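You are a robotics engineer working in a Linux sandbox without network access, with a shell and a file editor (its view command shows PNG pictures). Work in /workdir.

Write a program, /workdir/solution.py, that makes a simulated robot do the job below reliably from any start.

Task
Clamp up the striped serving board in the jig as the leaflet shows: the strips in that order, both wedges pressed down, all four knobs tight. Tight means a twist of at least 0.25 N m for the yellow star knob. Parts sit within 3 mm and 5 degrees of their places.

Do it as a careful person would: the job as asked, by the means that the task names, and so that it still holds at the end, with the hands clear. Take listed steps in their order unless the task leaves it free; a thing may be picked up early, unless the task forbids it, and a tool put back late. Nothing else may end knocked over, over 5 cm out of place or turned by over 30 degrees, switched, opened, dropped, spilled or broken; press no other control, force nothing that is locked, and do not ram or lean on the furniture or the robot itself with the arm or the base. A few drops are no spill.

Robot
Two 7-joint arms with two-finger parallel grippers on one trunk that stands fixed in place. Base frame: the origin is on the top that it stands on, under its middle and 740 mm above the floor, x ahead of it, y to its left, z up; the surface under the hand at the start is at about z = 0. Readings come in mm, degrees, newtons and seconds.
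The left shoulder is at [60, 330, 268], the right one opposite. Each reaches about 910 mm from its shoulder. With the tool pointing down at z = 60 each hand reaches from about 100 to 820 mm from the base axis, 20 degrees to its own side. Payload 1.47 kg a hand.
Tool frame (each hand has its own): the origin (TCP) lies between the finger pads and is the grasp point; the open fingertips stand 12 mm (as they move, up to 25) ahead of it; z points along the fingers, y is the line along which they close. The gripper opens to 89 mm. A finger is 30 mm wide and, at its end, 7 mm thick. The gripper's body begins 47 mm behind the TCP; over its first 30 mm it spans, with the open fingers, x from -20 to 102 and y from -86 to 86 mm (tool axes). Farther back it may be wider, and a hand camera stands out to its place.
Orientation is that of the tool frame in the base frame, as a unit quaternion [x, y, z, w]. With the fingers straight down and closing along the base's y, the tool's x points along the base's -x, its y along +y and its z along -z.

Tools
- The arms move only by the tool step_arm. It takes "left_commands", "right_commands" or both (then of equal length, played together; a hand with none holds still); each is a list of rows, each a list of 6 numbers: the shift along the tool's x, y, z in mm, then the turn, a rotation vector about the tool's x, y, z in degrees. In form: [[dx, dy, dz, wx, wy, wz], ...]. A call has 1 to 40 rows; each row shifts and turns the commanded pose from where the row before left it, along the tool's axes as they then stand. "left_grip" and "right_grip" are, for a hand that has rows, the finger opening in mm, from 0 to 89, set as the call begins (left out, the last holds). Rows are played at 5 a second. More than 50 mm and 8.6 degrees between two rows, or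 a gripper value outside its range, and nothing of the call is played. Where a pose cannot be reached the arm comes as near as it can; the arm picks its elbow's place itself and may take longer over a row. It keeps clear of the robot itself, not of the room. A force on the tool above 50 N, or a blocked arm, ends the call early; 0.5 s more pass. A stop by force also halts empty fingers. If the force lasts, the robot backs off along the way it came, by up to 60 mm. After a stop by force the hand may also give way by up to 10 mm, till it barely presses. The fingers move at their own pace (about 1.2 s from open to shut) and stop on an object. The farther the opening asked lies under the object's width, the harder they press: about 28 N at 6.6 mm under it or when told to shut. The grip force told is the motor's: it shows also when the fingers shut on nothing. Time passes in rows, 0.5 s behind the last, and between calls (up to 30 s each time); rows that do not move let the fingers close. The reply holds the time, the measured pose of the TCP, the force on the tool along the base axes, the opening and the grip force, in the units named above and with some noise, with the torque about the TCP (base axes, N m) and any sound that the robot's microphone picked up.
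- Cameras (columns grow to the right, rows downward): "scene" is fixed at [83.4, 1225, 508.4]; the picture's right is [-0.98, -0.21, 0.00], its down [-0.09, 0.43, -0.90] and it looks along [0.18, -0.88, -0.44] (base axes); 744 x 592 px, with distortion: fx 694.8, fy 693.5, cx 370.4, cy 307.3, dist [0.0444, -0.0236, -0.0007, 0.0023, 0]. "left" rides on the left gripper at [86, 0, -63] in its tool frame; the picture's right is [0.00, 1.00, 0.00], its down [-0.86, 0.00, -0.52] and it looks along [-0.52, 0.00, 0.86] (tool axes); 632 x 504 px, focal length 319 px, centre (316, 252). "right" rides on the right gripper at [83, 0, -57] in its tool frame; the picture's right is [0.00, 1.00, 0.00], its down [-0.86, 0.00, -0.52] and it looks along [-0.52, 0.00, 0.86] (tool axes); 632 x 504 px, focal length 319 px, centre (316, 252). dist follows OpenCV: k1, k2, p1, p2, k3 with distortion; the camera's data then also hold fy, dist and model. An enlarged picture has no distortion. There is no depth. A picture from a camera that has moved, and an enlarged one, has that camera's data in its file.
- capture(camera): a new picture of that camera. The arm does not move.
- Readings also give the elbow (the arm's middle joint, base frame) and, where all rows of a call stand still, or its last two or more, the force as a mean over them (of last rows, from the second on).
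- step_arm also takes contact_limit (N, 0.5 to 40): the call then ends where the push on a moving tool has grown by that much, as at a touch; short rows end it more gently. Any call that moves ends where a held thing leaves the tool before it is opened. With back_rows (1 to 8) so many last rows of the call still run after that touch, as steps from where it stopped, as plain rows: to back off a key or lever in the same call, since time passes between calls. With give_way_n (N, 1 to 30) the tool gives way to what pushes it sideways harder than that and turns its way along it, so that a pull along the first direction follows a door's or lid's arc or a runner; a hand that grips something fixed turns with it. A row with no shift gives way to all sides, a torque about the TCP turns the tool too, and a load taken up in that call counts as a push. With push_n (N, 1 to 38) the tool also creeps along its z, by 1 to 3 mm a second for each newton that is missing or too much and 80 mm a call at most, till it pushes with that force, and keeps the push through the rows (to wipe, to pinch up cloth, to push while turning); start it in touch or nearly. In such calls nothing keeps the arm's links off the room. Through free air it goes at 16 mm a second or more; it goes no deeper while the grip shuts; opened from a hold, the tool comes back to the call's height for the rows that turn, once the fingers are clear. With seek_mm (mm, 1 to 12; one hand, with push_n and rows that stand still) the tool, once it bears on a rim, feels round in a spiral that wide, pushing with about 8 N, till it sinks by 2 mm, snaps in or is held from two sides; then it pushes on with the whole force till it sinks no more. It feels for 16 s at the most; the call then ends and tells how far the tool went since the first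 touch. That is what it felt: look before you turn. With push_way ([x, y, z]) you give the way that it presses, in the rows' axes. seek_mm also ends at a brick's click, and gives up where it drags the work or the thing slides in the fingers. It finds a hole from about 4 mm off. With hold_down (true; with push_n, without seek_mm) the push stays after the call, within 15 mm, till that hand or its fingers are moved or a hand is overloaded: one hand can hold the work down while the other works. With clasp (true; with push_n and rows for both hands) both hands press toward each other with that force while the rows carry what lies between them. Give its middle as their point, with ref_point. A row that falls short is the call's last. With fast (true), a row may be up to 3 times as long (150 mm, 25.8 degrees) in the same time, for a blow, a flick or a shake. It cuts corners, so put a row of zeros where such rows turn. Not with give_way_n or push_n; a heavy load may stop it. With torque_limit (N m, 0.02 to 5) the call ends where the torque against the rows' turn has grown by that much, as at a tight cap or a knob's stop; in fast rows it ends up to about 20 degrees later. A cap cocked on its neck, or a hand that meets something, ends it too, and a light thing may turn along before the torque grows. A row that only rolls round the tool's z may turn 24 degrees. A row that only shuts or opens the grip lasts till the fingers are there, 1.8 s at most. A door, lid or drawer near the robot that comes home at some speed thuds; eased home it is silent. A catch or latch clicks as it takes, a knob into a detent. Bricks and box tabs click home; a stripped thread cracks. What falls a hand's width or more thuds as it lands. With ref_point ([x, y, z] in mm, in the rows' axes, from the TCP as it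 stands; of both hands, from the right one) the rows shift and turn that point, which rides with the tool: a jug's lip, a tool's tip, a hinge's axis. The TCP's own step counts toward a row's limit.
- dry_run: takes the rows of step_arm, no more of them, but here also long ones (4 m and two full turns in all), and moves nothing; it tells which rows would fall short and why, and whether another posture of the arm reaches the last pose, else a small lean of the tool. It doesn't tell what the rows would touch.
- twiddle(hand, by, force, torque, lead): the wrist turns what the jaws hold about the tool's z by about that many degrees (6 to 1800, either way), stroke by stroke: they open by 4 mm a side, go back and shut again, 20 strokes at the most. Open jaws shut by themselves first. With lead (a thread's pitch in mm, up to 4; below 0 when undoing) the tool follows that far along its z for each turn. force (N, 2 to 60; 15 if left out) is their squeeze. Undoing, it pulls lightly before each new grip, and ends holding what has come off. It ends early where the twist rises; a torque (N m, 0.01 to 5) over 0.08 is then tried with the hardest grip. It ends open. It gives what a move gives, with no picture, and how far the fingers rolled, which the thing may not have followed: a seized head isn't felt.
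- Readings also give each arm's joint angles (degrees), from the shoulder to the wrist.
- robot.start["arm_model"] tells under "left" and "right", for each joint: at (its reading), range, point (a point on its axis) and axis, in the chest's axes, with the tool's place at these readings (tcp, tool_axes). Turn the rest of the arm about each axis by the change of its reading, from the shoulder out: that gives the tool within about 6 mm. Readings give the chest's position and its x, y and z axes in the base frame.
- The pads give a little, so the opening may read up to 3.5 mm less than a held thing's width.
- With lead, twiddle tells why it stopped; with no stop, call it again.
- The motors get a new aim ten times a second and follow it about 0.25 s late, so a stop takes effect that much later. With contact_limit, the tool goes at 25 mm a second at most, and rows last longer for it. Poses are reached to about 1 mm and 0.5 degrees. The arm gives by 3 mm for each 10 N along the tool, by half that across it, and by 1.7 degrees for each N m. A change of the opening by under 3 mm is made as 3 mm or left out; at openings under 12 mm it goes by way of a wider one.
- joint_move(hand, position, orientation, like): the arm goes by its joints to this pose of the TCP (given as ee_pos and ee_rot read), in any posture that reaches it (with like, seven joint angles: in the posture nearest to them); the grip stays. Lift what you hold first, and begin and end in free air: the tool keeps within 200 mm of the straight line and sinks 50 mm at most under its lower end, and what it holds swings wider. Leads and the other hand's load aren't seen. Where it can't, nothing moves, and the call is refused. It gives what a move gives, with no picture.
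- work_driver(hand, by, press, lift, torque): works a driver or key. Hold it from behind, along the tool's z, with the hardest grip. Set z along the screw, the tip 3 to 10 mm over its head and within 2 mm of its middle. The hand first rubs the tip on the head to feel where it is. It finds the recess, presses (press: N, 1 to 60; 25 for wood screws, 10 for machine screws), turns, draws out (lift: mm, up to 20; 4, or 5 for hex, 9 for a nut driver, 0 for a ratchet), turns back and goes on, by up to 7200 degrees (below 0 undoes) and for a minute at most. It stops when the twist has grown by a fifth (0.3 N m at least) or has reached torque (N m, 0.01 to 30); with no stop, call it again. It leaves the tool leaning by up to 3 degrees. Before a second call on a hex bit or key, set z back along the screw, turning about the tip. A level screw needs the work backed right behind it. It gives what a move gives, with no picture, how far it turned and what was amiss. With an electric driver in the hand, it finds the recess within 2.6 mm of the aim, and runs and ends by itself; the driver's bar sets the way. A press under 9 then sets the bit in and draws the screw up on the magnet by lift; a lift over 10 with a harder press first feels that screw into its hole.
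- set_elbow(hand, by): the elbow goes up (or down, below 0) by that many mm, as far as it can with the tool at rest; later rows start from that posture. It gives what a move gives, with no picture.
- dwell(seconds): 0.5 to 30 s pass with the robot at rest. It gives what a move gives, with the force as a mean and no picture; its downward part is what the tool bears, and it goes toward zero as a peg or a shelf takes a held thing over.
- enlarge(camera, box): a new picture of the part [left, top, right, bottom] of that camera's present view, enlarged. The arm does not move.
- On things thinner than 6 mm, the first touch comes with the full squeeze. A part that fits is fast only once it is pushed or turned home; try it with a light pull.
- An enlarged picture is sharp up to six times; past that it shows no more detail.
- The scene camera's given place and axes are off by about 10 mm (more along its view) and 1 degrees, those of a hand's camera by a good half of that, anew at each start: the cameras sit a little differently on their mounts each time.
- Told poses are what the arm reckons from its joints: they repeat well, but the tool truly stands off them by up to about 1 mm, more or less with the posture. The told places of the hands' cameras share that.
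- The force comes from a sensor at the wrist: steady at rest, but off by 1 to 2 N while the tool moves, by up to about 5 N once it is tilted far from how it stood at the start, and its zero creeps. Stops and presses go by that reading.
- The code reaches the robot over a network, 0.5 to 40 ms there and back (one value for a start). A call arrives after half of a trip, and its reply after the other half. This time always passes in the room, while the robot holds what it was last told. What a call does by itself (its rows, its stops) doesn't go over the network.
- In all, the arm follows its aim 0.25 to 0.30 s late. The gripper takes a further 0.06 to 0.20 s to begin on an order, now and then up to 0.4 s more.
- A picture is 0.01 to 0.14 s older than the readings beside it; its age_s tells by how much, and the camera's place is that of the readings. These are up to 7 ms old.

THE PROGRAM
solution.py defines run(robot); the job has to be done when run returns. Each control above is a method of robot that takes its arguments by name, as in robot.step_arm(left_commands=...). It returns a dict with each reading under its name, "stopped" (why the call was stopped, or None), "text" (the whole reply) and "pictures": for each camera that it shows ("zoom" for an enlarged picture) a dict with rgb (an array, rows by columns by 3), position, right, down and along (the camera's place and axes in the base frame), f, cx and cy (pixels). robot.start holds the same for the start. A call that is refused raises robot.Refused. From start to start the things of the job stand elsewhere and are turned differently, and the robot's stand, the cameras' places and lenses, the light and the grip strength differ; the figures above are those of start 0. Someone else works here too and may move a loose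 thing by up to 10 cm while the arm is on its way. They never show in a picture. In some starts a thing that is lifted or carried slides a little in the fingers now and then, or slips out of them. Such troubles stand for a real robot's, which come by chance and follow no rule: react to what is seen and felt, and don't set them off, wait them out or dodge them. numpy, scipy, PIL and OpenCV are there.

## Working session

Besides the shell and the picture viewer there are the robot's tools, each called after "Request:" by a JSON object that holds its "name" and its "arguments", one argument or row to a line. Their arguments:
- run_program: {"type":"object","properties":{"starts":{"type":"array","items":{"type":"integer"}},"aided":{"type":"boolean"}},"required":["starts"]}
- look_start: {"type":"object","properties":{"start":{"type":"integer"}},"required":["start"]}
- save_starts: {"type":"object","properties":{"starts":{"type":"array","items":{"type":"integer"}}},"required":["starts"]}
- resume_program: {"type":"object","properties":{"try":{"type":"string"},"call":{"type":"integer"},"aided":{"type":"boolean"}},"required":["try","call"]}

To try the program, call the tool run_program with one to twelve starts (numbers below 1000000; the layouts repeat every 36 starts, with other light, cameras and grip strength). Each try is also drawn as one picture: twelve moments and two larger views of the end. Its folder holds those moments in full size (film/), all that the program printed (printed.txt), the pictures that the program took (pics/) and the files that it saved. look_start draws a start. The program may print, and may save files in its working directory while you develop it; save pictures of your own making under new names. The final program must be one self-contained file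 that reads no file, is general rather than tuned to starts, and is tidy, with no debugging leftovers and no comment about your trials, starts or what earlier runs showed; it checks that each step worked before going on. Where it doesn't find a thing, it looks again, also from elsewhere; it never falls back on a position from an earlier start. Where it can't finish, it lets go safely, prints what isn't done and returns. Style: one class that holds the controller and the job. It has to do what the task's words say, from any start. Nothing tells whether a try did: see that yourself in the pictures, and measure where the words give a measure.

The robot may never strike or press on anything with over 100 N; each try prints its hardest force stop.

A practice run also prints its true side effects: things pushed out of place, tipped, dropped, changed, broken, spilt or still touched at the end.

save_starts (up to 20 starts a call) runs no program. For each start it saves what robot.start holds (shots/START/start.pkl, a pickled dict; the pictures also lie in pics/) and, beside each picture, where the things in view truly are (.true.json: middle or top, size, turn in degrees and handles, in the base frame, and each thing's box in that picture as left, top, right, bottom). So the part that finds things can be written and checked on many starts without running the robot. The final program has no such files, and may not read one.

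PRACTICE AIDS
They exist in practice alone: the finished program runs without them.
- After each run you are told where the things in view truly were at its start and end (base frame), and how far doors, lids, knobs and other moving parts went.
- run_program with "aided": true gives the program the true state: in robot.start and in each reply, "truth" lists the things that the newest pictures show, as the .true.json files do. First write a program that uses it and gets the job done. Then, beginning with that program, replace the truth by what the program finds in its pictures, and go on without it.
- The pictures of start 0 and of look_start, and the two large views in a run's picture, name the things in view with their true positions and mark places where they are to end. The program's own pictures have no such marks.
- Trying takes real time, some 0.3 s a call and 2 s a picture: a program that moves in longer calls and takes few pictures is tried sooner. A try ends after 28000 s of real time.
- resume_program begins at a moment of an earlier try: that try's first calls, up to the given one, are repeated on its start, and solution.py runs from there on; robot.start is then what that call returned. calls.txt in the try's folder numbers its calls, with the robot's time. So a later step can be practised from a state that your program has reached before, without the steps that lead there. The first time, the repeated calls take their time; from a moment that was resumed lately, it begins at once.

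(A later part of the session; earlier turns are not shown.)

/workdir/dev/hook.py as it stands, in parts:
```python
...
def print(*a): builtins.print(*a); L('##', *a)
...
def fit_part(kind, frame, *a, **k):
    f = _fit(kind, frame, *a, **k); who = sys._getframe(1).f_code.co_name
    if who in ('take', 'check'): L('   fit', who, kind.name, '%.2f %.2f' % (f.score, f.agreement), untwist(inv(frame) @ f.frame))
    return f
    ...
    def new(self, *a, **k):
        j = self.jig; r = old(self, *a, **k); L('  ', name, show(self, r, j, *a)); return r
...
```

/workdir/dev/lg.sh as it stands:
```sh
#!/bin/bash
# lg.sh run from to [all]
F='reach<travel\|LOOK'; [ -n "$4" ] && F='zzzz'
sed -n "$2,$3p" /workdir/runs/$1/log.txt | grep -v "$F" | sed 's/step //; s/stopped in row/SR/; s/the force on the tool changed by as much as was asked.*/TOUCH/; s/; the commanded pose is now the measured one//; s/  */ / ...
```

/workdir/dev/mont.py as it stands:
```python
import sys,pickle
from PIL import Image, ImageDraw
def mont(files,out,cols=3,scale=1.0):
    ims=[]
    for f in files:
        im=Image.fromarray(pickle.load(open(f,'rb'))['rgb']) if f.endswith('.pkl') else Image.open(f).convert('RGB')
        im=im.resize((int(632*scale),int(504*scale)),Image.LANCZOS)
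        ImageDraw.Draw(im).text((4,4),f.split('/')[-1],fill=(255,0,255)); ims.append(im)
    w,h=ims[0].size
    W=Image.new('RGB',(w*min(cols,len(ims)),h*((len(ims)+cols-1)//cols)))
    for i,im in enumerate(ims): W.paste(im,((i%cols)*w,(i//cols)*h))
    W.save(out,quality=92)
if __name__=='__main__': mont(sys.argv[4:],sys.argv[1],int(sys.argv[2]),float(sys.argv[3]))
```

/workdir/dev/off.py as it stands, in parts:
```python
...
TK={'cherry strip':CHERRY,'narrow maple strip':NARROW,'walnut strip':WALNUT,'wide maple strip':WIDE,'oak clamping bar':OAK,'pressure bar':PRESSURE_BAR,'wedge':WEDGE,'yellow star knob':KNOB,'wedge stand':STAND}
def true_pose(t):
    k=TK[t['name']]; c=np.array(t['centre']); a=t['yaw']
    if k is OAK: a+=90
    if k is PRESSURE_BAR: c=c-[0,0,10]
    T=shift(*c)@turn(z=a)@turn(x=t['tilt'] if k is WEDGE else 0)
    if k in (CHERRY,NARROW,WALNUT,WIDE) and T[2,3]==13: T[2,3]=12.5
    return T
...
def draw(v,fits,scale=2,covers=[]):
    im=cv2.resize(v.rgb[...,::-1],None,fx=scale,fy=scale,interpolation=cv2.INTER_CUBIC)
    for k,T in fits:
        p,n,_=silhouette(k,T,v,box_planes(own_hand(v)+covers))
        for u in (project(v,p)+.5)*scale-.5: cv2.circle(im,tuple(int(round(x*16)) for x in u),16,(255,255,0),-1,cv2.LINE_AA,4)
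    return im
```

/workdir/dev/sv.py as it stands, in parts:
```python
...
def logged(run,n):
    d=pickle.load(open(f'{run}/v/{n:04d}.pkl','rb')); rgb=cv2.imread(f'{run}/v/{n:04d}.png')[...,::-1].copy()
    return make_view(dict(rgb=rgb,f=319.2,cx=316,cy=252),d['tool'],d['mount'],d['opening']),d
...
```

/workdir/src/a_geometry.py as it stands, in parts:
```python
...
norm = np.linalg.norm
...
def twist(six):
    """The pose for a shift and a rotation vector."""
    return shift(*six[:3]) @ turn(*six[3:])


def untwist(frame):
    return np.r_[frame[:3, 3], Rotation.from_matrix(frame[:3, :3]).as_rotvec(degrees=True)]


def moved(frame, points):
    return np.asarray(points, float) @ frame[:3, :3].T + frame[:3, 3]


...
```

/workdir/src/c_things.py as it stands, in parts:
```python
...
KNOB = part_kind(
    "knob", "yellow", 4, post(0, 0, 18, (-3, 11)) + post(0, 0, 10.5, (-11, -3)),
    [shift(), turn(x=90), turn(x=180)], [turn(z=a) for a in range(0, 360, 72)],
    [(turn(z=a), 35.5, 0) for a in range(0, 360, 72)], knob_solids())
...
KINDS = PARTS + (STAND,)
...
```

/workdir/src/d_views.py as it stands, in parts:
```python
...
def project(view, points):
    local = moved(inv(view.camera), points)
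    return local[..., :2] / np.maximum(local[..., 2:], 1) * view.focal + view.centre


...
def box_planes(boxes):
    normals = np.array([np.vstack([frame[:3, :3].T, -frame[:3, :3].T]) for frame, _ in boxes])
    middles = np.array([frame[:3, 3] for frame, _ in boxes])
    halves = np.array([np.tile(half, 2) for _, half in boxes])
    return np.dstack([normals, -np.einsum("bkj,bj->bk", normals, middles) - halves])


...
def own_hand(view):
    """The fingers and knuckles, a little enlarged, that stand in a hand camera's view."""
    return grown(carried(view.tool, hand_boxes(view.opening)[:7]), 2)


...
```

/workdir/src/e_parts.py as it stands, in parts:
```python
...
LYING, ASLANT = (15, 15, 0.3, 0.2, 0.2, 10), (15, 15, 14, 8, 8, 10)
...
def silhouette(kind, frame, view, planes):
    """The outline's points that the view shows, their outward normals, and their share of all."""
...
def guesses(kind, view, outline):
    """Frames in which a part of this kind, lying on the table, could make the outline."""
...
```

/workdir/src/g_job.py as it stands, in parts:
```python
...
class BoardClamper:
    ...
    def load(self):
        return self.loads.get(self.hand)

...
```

```bash
cd /workdir; cat > dev/t_insp.py <<'E'
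exec(open('/workdir/dev/sv.py').read().rsplit("\nif __name__",1)[0])
for run,ns,xy in (('runs/023_start24',(659,662),(194,-81)),('runs/023_start3',None,(157,119))):
    if ns is None:
        ns=[int(l.split()[0]) for l in open(run+'/log.txt') if 'LOOK look_at inspect' in l and 480<int(l.split()[0])<500][-2:]
    V=[logged(run,n) for n in ns]; d=V[0][1]; V=[v for v,_ in V]
    T=[T for k,T in d['loose'] if KINDS[k] is KNOB and norm(T[:2,3]-xy)<10][0]
    print(run,ns,untwist(T),[v.camera[:3,3] for v in V])
    outline=project(V[-1],moved(T,KNOB.points))
    for g in [T]+guesses(KNOB,V[-1],outline):
        f=fit_part(KNOB,g,V,[],14); a=fit_part(KNOB,g,V,[],14,ASLANT)
        print('  guess',untwist(g),'lying %.2f'%f.score,untwist(f.frame)[:3],'aslant %.2f'%a.score,untwist(a.frame))
    print([ (len(s[0]),round(s[2],2)) for s in (silhouette(KNOB,T,v,box_planes(own_hand(v))) for v in V)])
    ims=[]
    for v in V:
        im=draw(v,[(KNOB,T)],5); u=(project(v,T[:3,3])*5).astype(int); ims.append(im[u[1]-260:u[1]+260,u[0]-260:u[0]+260])
    cv2.imwrite('/tmp/k%s.jpg'%run[-1],np.hstack(ims))
E
python3 dev/t_insp.py; python3 dev/mont.py /tmp/a.jpg 2 0.7 /tmp/k4.jpg /tmp/k3.jpg
```

```text
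runs/023_start24 (659, 662) [192.07 -83.1   11.34   0.04  -0.04 173.34] [array([148.29, -55.61, 161.51]), array([ 215.79, -130.54,  161.04])]
  guess [192.07 -83.1   11.34   0.04  -0.04 173.34] lying 0.70 [192.38 -81.93  12.13] aslant 0.91 [192.69 -82.44  15.16  -5.28  11.22 172.47]
  guess [192.28 -79.91  11.     0.     0.    47.34] lying 0.68 [192.35 -81.88  11.81] aslant 0.91 [192.69 -82.45  15.19  -8.2   -0.86  28.95]
  guess [192.28 -79.91  11.     0.     0.   137.34] lying 0.68 [192.36 -81.89  11.81] aslant 0.90 [192.69 -82.49  15.21  -5.41  11.87 172.18]
  guess [ 192.28  -79.91   11.     -0.     -0.   -132.66] lying 0.68 [192.35 -81.89  11.8 ] aslant 0.91 [ 192.68  -82.49   15.24   -2.42   -9.9  -115.02]
  guess [192.28 -79.91  11.     0.     0.   -42.66] lying 0.68 [192.36 -81.89  11.81] aslant 0.91 [192.69 -82.45  15.18  -6.28  -5.61 -43.08]
  guess [193.47 -82.47  17.36  84.38  36.99  36.99] lying 0.41 [190.12 -78.83  17.33] aslant 0.36 [189.99 -79.62  21.93  91.25  56.16  18.86]
  guess [193.47 -82.47  17.36  39.98 102.37 102.37] lying 0.29 [191.25 -86.65  17.38] aslant 0.68 [191.43 -84.43  21.55  59.75 146.27  56.45]
  guess [193.47 -82.47  17.36  43.52 -99.3  -99.3 ] lying 0.38 [196.35 -84.67  17.35] aslant 0.45 [ 195.47  -84.98   20.51   24.84 -115.24  -82.77]
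  guess [193.47 -82.47  17.36  85.44 -33.36 -33.36] lying 0.28 [193.61 -79.68  17.38] aslant 0.71 [193.83 -81.2   17.    37.92 -17.71 -40.11]
  guess [192.28 -79.91  11.   164.86  72.26   0.  ] lying 0.39 [192.2  -81.73  11.27] aslant 0.91 [192.38 -81.65  21.15 145.03  92.4   -2.09]
  guess [192.28 -79.91  11.    65.48 167.67   0.  ] lying 0.38 [192.22 -81.76  11.27] aslant 0.91 [192.37 -81.66  21.15  63.61 161.99  -8.72]
  guess [ 192.28  -79.91   11.     72.26 -164.86   -0.  ] lying 0.38 [192.22 -81.76  11.27] aslant 0.91 [192.36 -81.65  21.15 -45.04 172.83 -13.07]
  guess [192.28 -79.91  11.   167.67 -65.48  -0.  ] lying 0.38 [192.12 -81.68  11.27] aslant 0.88 [192.03 -81.6   21.27 170.23 -12.01  12.26]
[(42, np.float64(1.0)), (46, np.float64(1.0))]
runs/023_start3 [493, 495] [157.89 119.84  11.05  -0.02  -0.   157.99] [array([146.11, 118.94, 169.63]), array([160.25,  30.41, 141.76])]
  guess [157.89 119.84  11.05  -0.02  -0.   157.99] lying 0.64 [157.3  119.18  11.51] aslant 0.86 [158.05 118.5   13.8  -12.67  -1.57 155.75]
  guess [156.17 123.21  11.     0.     0.    85.99] lying 0.63 [157.29 119.17  11.46] aslant 0.86 [158.05 118.5   13.78  -7.3   -6.9   84.04]
  guess [156.17 123.21  11.     0.     0.   175.99] lying 0.64 [157.3  119.2   11.48] aslant 0.86 [158.06 118.5   13.88 -12.7   -1.79 156.03]
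  guess [156.17 123.21  11.    -0.    -0.   -94.01] lying 0.63 [157.32 119.22  11.49] aslant 0.87 [158.03 118.56  13.71   4.37  -8.17 -60.02]
  guess [156.17 123.21  11.     0.     0.    -4.01] lying 0.63 [157.27 119.16  11.47] aslant 0.86 [158.05 118.51  13.77  -1.57  -9.06  12.06]
  guess [156.41 117.83  17.36  71.13  66.32  66.32] lying 0.22 [151.39 118.35  16.92] aslant 0.60 [154.89 117.9   18.59  74.31 124.27  41.23]
  guess [156.41 117.83  17.36   4.38 125.24 125.24] lying 0.33 [156.91 113.97  17.52] aslant 0.69 [156.95 116.36  19.04 -22.25 153.94  53.73]
  guess [156.41 117.83  17.36  67.34 -72.23 -72.23] lying 0.20 [159.59 117.44  17.27] aslant 0.69 [ 159.41  118.42   18.41  106.74 -105.59  -37.62]
  guess [156.41 117.83  17.36  89.96  -3.15  -3.15] lying 0.30 [158.24 120.96  17.19] aslant 0.48 [157.33 121.23  19.06 114.2  -34.14  14.47]
  guess [156.17 123.21  11.   131.66 122.75   0.  ] lying 0.38 [157.35 120.26  11.38] aslant 0.86 [157.08 118.54  19.94  85.87 147.81   5.1 ]
  guess [156.17 123.21  11.     6.3  179.89   0.  ] lying 0.40 [157.78 122.34  11.4 ] aslant 0.86 [157.08 118.57  19.76 -18.14 169.72  -2.43]
  guess [ 156.17  123.21   11.    122.75 -131.66   -0.  ] lying 0.35 [157.83 121.67  11.4 ] aslant 0.86 [ 157.08  118.6    19.8  -116.57  128.24  -10.64]
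  guess [156.17 123.21  11.   179.89  -6.3   -0.  ] lying 0.34 [157.84 121.84  11.41] aslant 0.86 [ 157.09  118.57   19.73 -174.14   36.25  -14.42]
[(35, np.float64(1.0)), (39, np.float64(1.0))]
```

View /tmp/a.jpg

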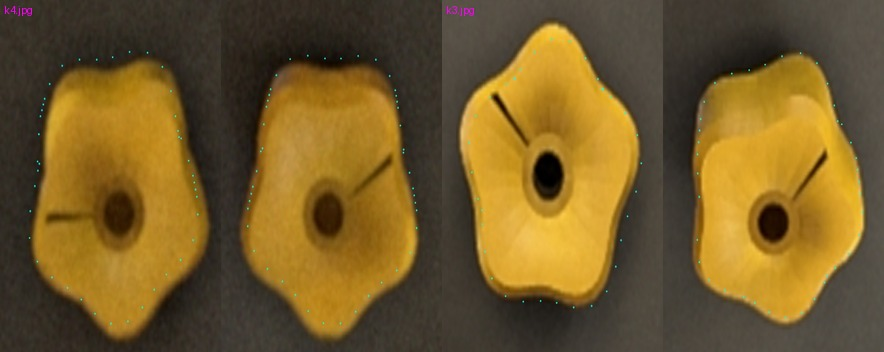

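```bash
cd /workdir; ls runs/023_start21/film runs/023_start21 | head -40 | tr '\n' ' '; python3 - <<'E'
import pickle,glob
for r,n in (('21',595),('34',672)):
    d=pickle.load(open(f'/workdir/runs/023_start{r}/v/{n:04d}.pkl','rb')); print([ (t['centre'],t['yaw']) for t in d['truth'] if 'knob' in t['name']], [T[:3,3].round() for k,T in d['loose'] if k==7])
from PIL import Image
print(Image.open('/workdir/runs/023_start21/film.png').size)
E
```

```text
runs/023_start21: calls.txt film film.png log.txt pics printed.txt solution.py state_0.pkl state_110.pkl state_148.pkl state_178.pkl state_208.pkl state_237.pkl state_282.pkl state_323.pkl state_345.pkl state_391.pkl state_437.pkl state_442.pkl state_448.pkl state_493.pkl state_520.pkl state_541.pkl state_562.pkl state_613.pkl state_68.pkl v  runs/023_start21/film: 00_0s.png 01_38s.png 02_78s.png 03_121s.png 04_173s.png 05_243s.png 06_375s.png 07_517s.png 08_674s.png 09_790s.png [([215.0, 244.0, 11.0], 116.0), ([59.0, 241.0, 11.0], -47.0), ([278.0, 348.0, 85.0], -87.0)] [array([ 92., 148.,   9.]), array([ 58., 241.,  11.]), array([214., 243.,  11.])]
[([347.0, 411.0, 84.0], -1.0), ([527.0, 183.0, 82.0], -21.0), ([174.0, 263.0, 11.0], 150.0)] [array([174., 263.,  11.])]
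(1280, 1000)
```

```bash
cd /workdir; ls runs/023_start21/film | tail -5; python3 - <<'E'
from PIL import Image
ims=[Image.open(f'/workdir/runs/023_start{r}/film.png').crop((0,520,1280,1000)) for r in (21,34)]
o=Image.new('RGB',(1280,960)); o.paste(ims[0],(0,0)); o.paste(ims[1],(0,480)); o.save('/tmp/a.jpg',quality=88)
E
```

```text
07_517s.png
08_674s.png
09_790s.png
10_931s.png
11_1070s.png
```

View /tmp/a.jpg

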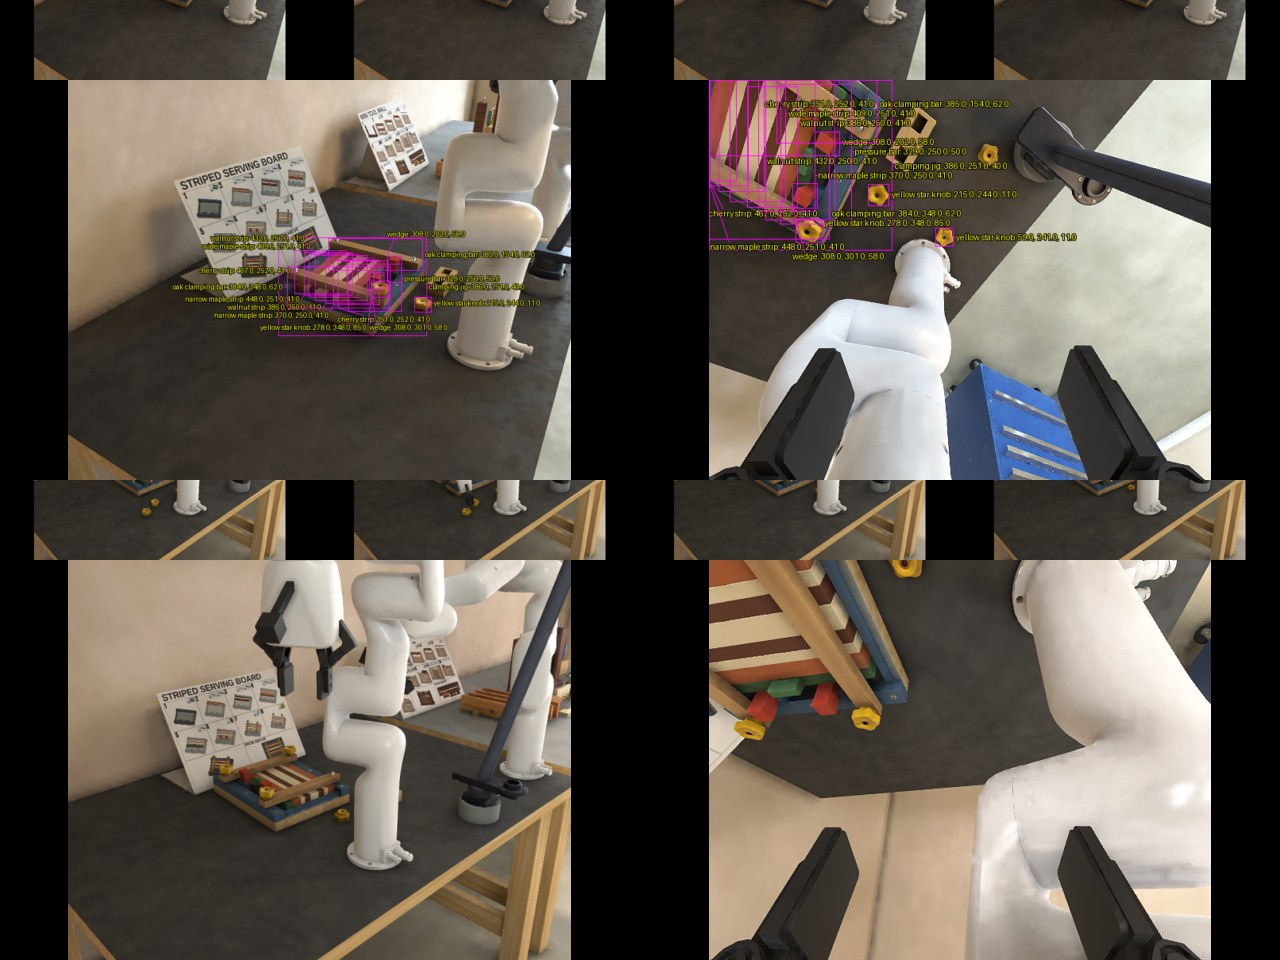

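```bash
cd /workdir; f=runs/023_start3/log.txt; a=$(grep -n '==== Laying the pressure' $f | cut -d: -f1); b=$(grep -n '==== Setting a wedge' $f | head -1| cut -d: -f1); W=200 dev/lg.sh 023_start3 $((b-20)) $b | grep -v join; python3 - <<'E'
import pickle,glob
last=None
for f in sorted(glob.glob('/workdir/runs/023_start3/v/*.pkl')):
    d=pickle.load(open(f,'rb')); t=[(t['centre'],t.get('tilt')) for t in d['truth'] if t['name']=='pressure bar']
    if t and t!=last: print(f[-8:-4],d['who'],t); last=t
E
grep -A7 '==== Pressing a wedge' $f | grep -v join | cut -c1-200 | head -14
```

```text
 track_jig (True,array([ 0.1,0.2,-0. ]))
289 479/388 l reach<insert<lay_pressure_bar 3 p [324.6,151.3,106.7] F [-0.1,0.2,-0.7] T0.01 o 13.9 q [ 33 -17 0 156 0 40 -56] 
290 480/389 l feel<insert<lay_pressure_bar 3 {'contact': 5} p [325.5,151.0,98.7] F [0.2,-0.1,-0.3] T0.00 o 13.9 q [ 33 -16 0 157 0 38 -55] 
291 482/392 l feel<insert<lay_pressure_bar 11 {'contact': 5} p [325.2,151.0,89.3] F [0.3,0.1,-0.5] T0.01 o 13.9 q [ 33 -14 1 157 0 37 -54] SR 7 (left hand): TOUCH
 feel 10.6
292 483/393 l reach<lay_pressure_bar 2 p [325.2,151.1,91.5] F [0.1,0.0,-0.2] T0.00 o 13.9 q [ 33 -14 0 157 0 37 -55] 
293 485/396 l feel<lay_pressure_bar 7 {'contact': 8} p [330.3,151.7,90.5] F [-1.2,-0.1,-0.5] T0.05 o 13.9 q [ 33 -13 0 156 0 37 -56] SR 7 (left hand): TOUCH
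 feel 4.9
294 486/397 l grip<release<lay_pressure_bar 1 {'left_grip': 26.0} p [330.7,151.5,90.7] F [0.0,0.0,0.2] T0.01 o 26.4 q [ 33 -13 0 156 0 37 -56] 
295 487/398 l reach<release<lay_pressure_bar 3 p [331.4,151.9,151.0] F [0.1,0.0,-0.1] T0.01 o 26.4 q [ 33 -21 0 151 0 50 -56] 
296 489/399 l grip<look_at<check<lay_pressure_bar 1 {'left_grip': 89.0} p [331.4,151.7,151.2] F [0.0,0.0,-0.1] T0.00 o 88.8 q [ 33 -21 0 151 0 50 -56] 
 track_jig (True,array([-0.5,-0.1,0. ]))
 fit check pressure bar 0.71 0.75 [-4.9 -0.6 0.1 0. 0. 0.1]
 track_jig (True,array([ 1.7,-0.3,-0.1]))
 fit check pressure bar 0.73 0.75 [-3.7 2.3 0.1 0. 0.1 -1.2]
==== Setting a wedge (-50,) call 300
0013 look_at<look_over [([356.0, -159.0, 22.0], 0)]
0285 hover<fetch [([325.0, 154.0, 120.0], 1)]
0287 look_at<refind_jig [([393.0, 186.0, 222.0], 21)]
0298 look_at<check [([329.0, 154.0, 55.0], 2)]
0327 look_at<check [([330.0, 154.0, 55.0], 2)]
0389 look_at<inspect [([330.0, 153.0, 55.0], 2)]
0493 look_at<inspect [([330.0, 152.0, 53.0], 1)]
==== Pressing a wedge (-50,) call 374
375 639/551 l step grip<go_to_any<press_wedge 1 {'left_grip': 0.0} p [264.1, 106.2, 271.2] F [0.0, 0.1, 0.4] T-0.02 o 0.0 q [ 54 -45   3 151 -15  64  63]  
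377 644/556 l step feel<press_wedge 16 {'contact_limit': 6} p [309.4, 200.3, 112.0] F [-0.6, 0.3, 0.5] T0.01 o 0.0 q [ 27 -27   0 163   0  43  27] stopped in row 16 (left hand): the force on the tool 
   feel 3.7
378 646/560 l step press_wedge 8 {'push_n': 36} p [310.8, 199.8, 112.4] F [-14.7, 6.8, 37.3] T-0.02 o 0.0 q [ 27 -26   0 162   0  44  27]  
379 648/562 l step press_wedge 5  p [309.0, 200.1, 133.1] F [-0.1, 0.1, 0.3] T0.01 o 0.0 q [ 27 -31   0 162   0  48  27]  
==== Pressing a wedge (50,) call 379
380 649/563 l step grip<go_to_any<press_wedge 1 {'left_grip': 0.0} p [308.9, 200.1, 132.9] F [-0.1, 0.2, 0.2] T0.01 o 0.0 q [ 27 -30   0 162   0  48  27]  
381 650/563 l step reach<travel<go_to_any<press_wedge 2  p [309.3, 200.5, 163.1] F [0.1, -0.1, -0.1] T0.01 o 0.0 q [ 27 -34   0 159   0  55  27]  
383 655/568 l step feel<press_wedge 16 {'contact_limit': 6} p [308.9, 100.6, 112.2] F [-0.3, 0.6, 1.0] T0.01 o 0.0 q [ 40 -14   2 153   1  41  41] stopped in row 16 (left hand): the force on the tool 
   feel 3.9
384 657/572 l step press_wedge 8 {'push_n': 36} p [310.2, 98.6, 112.3] F [-11.8, 7.5, 34.5] T0.05 o 0.0 q [ 40 -14   2 152   1  41  41]  
385 658/574 l step press_wedge 5  p [308.9, 100.4, 132.5] F [-0.1, 0.2, -0.1] T0.01 o 0.0 q [ 40 -17   2 151   1  45  41]  
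```

```bash
cd /workdir; cat > dev/t_take.py <<'E'
"""errors of the listed pose before, and of the fit at, the last look"""
exec(open('/workdir/dev/sv.py').read().rsplit("\nif __name__",1)[0])
import re
R={}
for run in sys.argv[1:]:
    L=open(run+'/log.txt').read().split('\n')
    for i,l in enumerate(L):
        if 'LOOK take' not in l or 'fit take' not in L[i+1]: continue
        n=int(l.split()[0]); d=pickle.load(open(f'{run}/v/{n:04d}.pkl','rb'))
        m=re.match(r'\s*fit take (.*) (\d\.\d\d) (\d\.\d\d) \[(.*)\]',L[i+1]); k=[k for k in KINDS if k.name==m[1]][0]; ch=np.array(m[4].split(),float)
        C=[T for j,T in d['loose'] if KINDS[j] is k]
        if not C: continue
        T=min(C,key=lambda T:norm(T[:2,3]-d['tool'][:2,3])); tr=[true_pose(t) for t in d['truth'] if TK.get(t['name']) is k]
        tr=[t for t in tr if norm(t[:3,3]-T[:3,3])<12]
        if not tr: continue
        e0=(T[:3,3]-tr[0][:3,3])@d['tool'][:3,:3]; e1=((T@twist(ch))[:3,3]-tr[0][:3,3])@d['tool'][:3,:3]
        R.setdefault('strip' if 'strip' in k.name else k.name,[]).append(np.r_[e0[:2],e1[:2],float(m[2])])
        if max(abs(e1[0]),abs(e0[0]))>1.9: print(run[-8:],n,k.name,e0,e1,m[2])
for k,E in R.items(): E=np.array(E); print(k,len(E),'mean',E.mean(0),'sd',E.std(0))
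E
python3 dev/t_take.py runs/023_start*
```

```text
3_start0 292 pressure bar [ 0.54 -0.53  0.42] [ 2.24 -0.23  0.41] 0.83
_start16 287 pressure bar [ 0.3  -0.23  0.96] [ 2.49 -0.44  0.96] 0.82
_start24 59 cherry strip [-3.9   0.05  0.21] [-4.3  -0.05  0.21] 0.82
_start24 94 narrow maple strip [-1.94  2.25 -0.1 ] [-1.04  2.26 -0.1 ] 0.75
_start24 122 walnut strip [-2.58  0.7   0.16] [-3.09  1.7   0.15] 0.93
_start24 282 pressure bar [-2.01 -1.28  0.62] [-2.71 -0.18  0.62] 0.82
_start24 312 wedge [-0.45 -0.43  1.11] [-4.88  1.07  3.64] 0.71
_start24 366 wedge [-5.07  0.73 -6.74] [-4.59  0.44 -6.09] 0.67
_start24 387 wedge [ 0.03 -1.43 -3.84] [ 3.21 -0.54 -5.46] 0.88
_start24 489 oak bar [-1.91 -0.5  -2.13] [-2.82  0.29 -2.02] 0.91
_start24 515 oak bar [-0.61 -2.07  0.01] [-2.41 -1.57  0.01] 0.95
_start24 673 knob [ -2.24  -0.18 -10.05] [  1.43  -0.74 -10.44] 0.86
_start25 276 pressure bar [-0.58 -0.04  0.45] [ 2.22 -0.04  0.46] 0.84
3_start3 277 pressure bar [ 0.34 -0.55  0.31] [ 3.14 -2.16  0.31] 0.82
3_start3 336 wedge [ 2.35 -0.76 -1.19] [ 0.87 -2.45 -0.9 ] 0.74
3_start3 355 wedge [-0.88  1.82  0.11] [-2.09  0.12 -0.66] 0.95
3_start3 392 oak bar [ 1.93 -0.65 -0.35] [ 1.33 -2.25 -0.34] 0.97
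3_start6 283 pressure bar [ 0.13 -0.25  0.5 ] [ 2.14 -0.54  0.5 ] 0.82
strip 59 mean [-0.18  0.06 -0.23  0.    0.79] sd [0.78 0.65 0.99 0.76 0.08]
pressure bar 8 mean [-0.11 -0.32  1.61 -0.47  0.83] sd [0.78 0.5  1.69 0.69 0.01]
wedge 24 mean [-0.15 -0.23 -0.55 -0.15  0.84] sd [1.28 0.79 1.57 0.71 0.11]
oak bar 16 mean [ 0.08 -0.13 -0.19 -0.15  0.93] sd [0.92 0.6  1.18 0.78 0.04]
knob 30 mean [-0.11  0.06 -0.08  0.1   0.88] sd [0.6  0.73 0.71 0.72 0.06]
```

```bash
cd /workdir; python3 dev/sv.py runs/023_start3 /tmp/a.jpg 2 1.2 277 298
```

```text
(no output)
```

View /tmp/a.jpg

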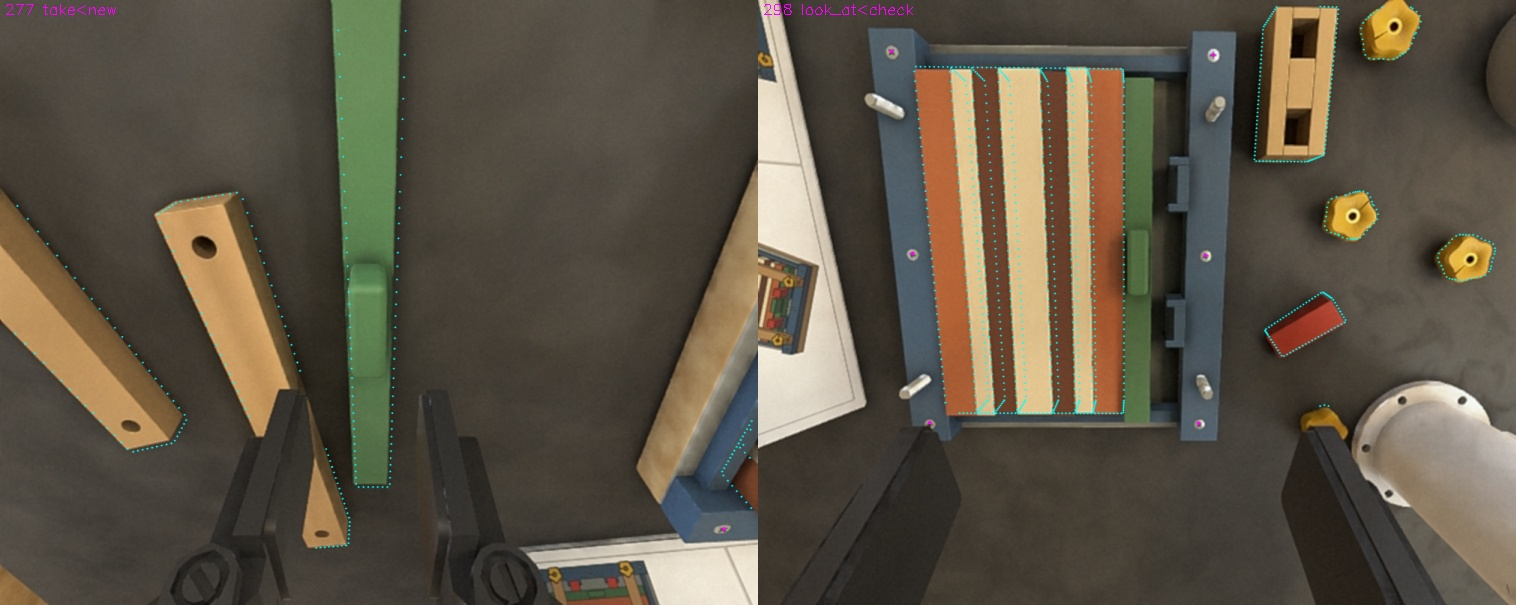

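```bash
cd /workdir; n=$(grep -n '## Laying strip 7' runs/023_start0/log.txt | head -1 | cut -d: -f1); W=190 dev/lg.sh 023_start0 $((n-26)) $((n+40)) | grep -v 'join\|grip<'; grep -h 'fit check' runs/023_start*/log.txt | awk '{n=$3; if($3=="narrow"||$3=="wide")n=$3; sub(/.*(strip|bar|wedge) /,""); gsub(/[\[\]]/," "); print n,$0}' | python3 -c "
import sys,numpy as np
np.set_printoptions(suppress=True,precision=2,linewidth=170)
R={}
for l in sys.stdin:
    w=l.split(); R.setdefault(w[0],[]).append(list(map(float,w[1:])))
for k,v in R.items():
    v=np.array(v); print(k,len(v),'agree<.6:',(v[:,1]<.6).sum(),'agr %.2f'%np.median(v[:,1]),'x',np.percentile(v[:,2],(0,10,90,100)),'y',np.percentile(v[:,3],(0,10,90,100)))
"
```

```text
252 426/326 l feel<insert<lay_strip 12 {'contact': 5} p [335.2,199.9,60.2] F [0.1,0.0,0.7] T0.02 o 24.0 q [ 24 -11 1 162 1 30 114] SR 12 (left hand): TOUCH
 feel 3.9
254 428/328 l reach<release<lay_strip 3 p [335.0,199.4,120.1] F [0.2,0.3,0.5] T0.00 o 29.2 q [ 23 -23 1 158 1 44 114] 
257 432/331 l feel<lay_strip 7 {'contact': 5} p [311.4,200.4,100.8] F [0.2,0.0,0.7] T0.01 o 0.0 q [ 26 -24 0 164 0 40 116] 
258 436/333 l feel<lay_strip 17 {'contact': 5} p [311.3,200.3,69.8] F [0.3,0.3,0.6] T0.01 o 0.0 q [ 26 -18 1 165 0 32 117] 
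 feel -1.0
259 438/336 l feel<lay_strip 15 {'contact': 7} p [324.3,200.0,71.0] F [0.2,0.2,0.6] T0.01 o 0.0 q [ 25 -16 1 163 0 32 116] SR 9 (left hand): TOUCH
 feel 13.1
260 440/337 l reach<lay_strip 2 p [319.7,200.4,70.8] F [0.1,0.3,0.7] T0.00 o 0.0 q [ 25 -17 1 164 0 32 116] 
261 441/337 l reach<rise<lay_strip 3 p [319.0,200.4,131.4] F [0.1,-0.3,0.7] T0.00 o 0.0 q [ 25 -28 1 160 0 47 116] 
 track_jig (True,array([ 0.2,-0.6,-0.1]))
 fit check cherry strip 0.90 0.91 [-0.9 -7. 0. -0. -0. 0. ]
 track_jig (True,array([ 0.6,-0.3,0.1]))
 fit check cherry strip 0.90 0.93 [-1.3 -6.9 -0. 0. -0. -0. ]
 track_jig (True,array([-0.7,0.8,-0. ]))
 fit check cherry strip 0.94 0.97 [-1. -7. -0. -0. -0. -0.1]
## Laying strip 7: the cherry strip isn't in its place.
270 451/346 l recover 2 p [345.6,141.1,260.4] F [0.2,0.2,0.5] T0.00 o 88.8 q [ 36 -21 2 131 -7 75 -49] 
 inspect wedg(209,75,15) wedg(103,-2,7) knob(139,117,11) knob(212,339,11) oak (448,-289,9) oak (346,-175,9) pres(388,-115,12) wedg(162,20,7) knob(215,-39,11) knob(85,216,11) wedg(459,900,15)
279 466/361 l feel<lay_strip 6 {'contact': 5} p [311.5,200.1,100.5] F [0.1,0.1,0.7] T0.01 o 0.0 q [ 26 -25 0 164 0 40 116] 
280 470/364 l feel<lay_strip 16 {'contact': 5} p [311.4,199.8,70.4] F [-0.2,0.2,0.8] T0.01 o 0.0 q [ 26 -18 1 165 0 33 116] 
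 feel -0.4
281 473/367 l feel<lay_strip 14 {'contact': 7} p [333.7,200.1,70.5] F [-1.1,-0.1,1.6] T0.01 o 0.0 q [ 24 -14 0 161 0 32 115] SR 14 (left hand): TOUCH
 feel 3.6
282 474/368 l reach<lay_strip 2 p [329.2,200.1,70.7] F [0.1,0.2,0.7] T0.01 o 0.0 q [ 25 -15 0 162 0 32 115] 
283 475/369 l reach<rise<lay_strip 3 p [328.6,200.2,130.8] F [0.0,0.2,0.7] T0.00 o 0.0 q [ 24 -25 1 158 0 47 115] 
 track_jig (True,array([ 0.2,-0.7,0. ]))
 fit check cherry strip 0.96 0.99 [-1.1 -0.1 0. -0. -0. 0. ]
==== Laying the pressure bar () call 286
 plan ('pressure bar',array([ 387.7,-115. ,11.8]),'left',0.2,'direct',array([ -0.,-0.,42.,0.,180.,0.]))
 inspect wedg(209,75,15) wedg(103,-2,7) knob(139,117,11) knob(212,339,11) oak (448,-290,9) oak (347,-176,9) wedg(162,20,7) knob(214,-39,11) knob(85,216,11) wedg(459,900,15) wide(281,864,13) 
 plan ('pressure bar',array([ 388.5,-115.6,11.6]),'left',0.2,'direct',array([ -0.,-0.,42.,0.,180.,0.]))
 fit take pressure bar 0.83 0.99 [-1.7 0.3 -0. 0. 0. -0.1]
293 492/384 l reach<take<fetch<lay_pressure_bar 2 p [385.9,-116.5,93.5] F [0.0,0.2,0.9] T0.01 o 30.5 q [ 50 24 3 107 -2 47 -119] 
294 494/385 l feel<take<fetch<lay_pressure_bar 4 {'contact': 6} p [386.3,-115.7,78.2] F [0.2,0.1,0.9] T0.01 o 30.5 q [ 50 26 3 107 -2 46 -119] 
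295 497/387 l feel<take<fetch<lay_pressure_bar 14 {'contact': 6} p [386.3,-115.3,53.3] F [0.3,0.0,0.8] T0.01 o 30.5 q [ 52 28 1 108 -1 42 -119] 
 feel -0.2
 take [ -0.3 -0. 41.8 -0. -179.8 -0. ]
cherry 19 agree<.6: 0 agr 0.99 x [-1.4  -1.32  0.52  1.1 ] y [-7.   -6.92  0.12  0.2 ]
narrow 16 agree<.6: 0 agr 0.99 x [-1.2  -1.    1.05  1.1 ] y [-0.9  -0.35 -0.    0.  ]
walnut 16 agree<.6: 0 agr 0.98 x [-1.4  -1.15  0.9   1.4 ] y [-0.3  -0.25  0.15  0.3 ]
wide 8 agree<.6: 0 agr 0.99 x [-0.9  -0.76  0.29  0.5 ] y [-0.5  -0.36  0.06  0.2 ]
pressure 9 agree<.6: 0 agr 0.80 x [-4.9  -3.94  1.72  1.8 ] y [-0.6  -0.52  0.62  2.3 ]
wedge 16 agree<.6: 0 agr 0.97 x [-1.1  -0.75  0.65  1.4 ] y [-0.9  -0.3   0.45  0.9 ]
oak 16 agree<.6: 0 agr 0.82 x [-0.9  -0.55  1.2   1.4 ] y [-1.7 -0.5  1.1  1.4]
```

```bash
cd /workdir; grep -n 'LOOK' runs/023_start0/log.txt | awk -F'[: ]' '$2>268 && $2<292' | tr '\n' ';'; python3 dev/sv.py runs/023_start0 /tmp/a.jpg 3 0.8 $(grep 'LOOK' runs/023_start0/log.txt | awk '$1>271 && $1<293 {print $1}')
```

```text
372:272 LOOK look_at look_over;374:274 LOOK look_at inspect;376:276 LOOK look_at inspect;389:286 LOOK look_at check;396:289 LOOK look_at inspect;
```

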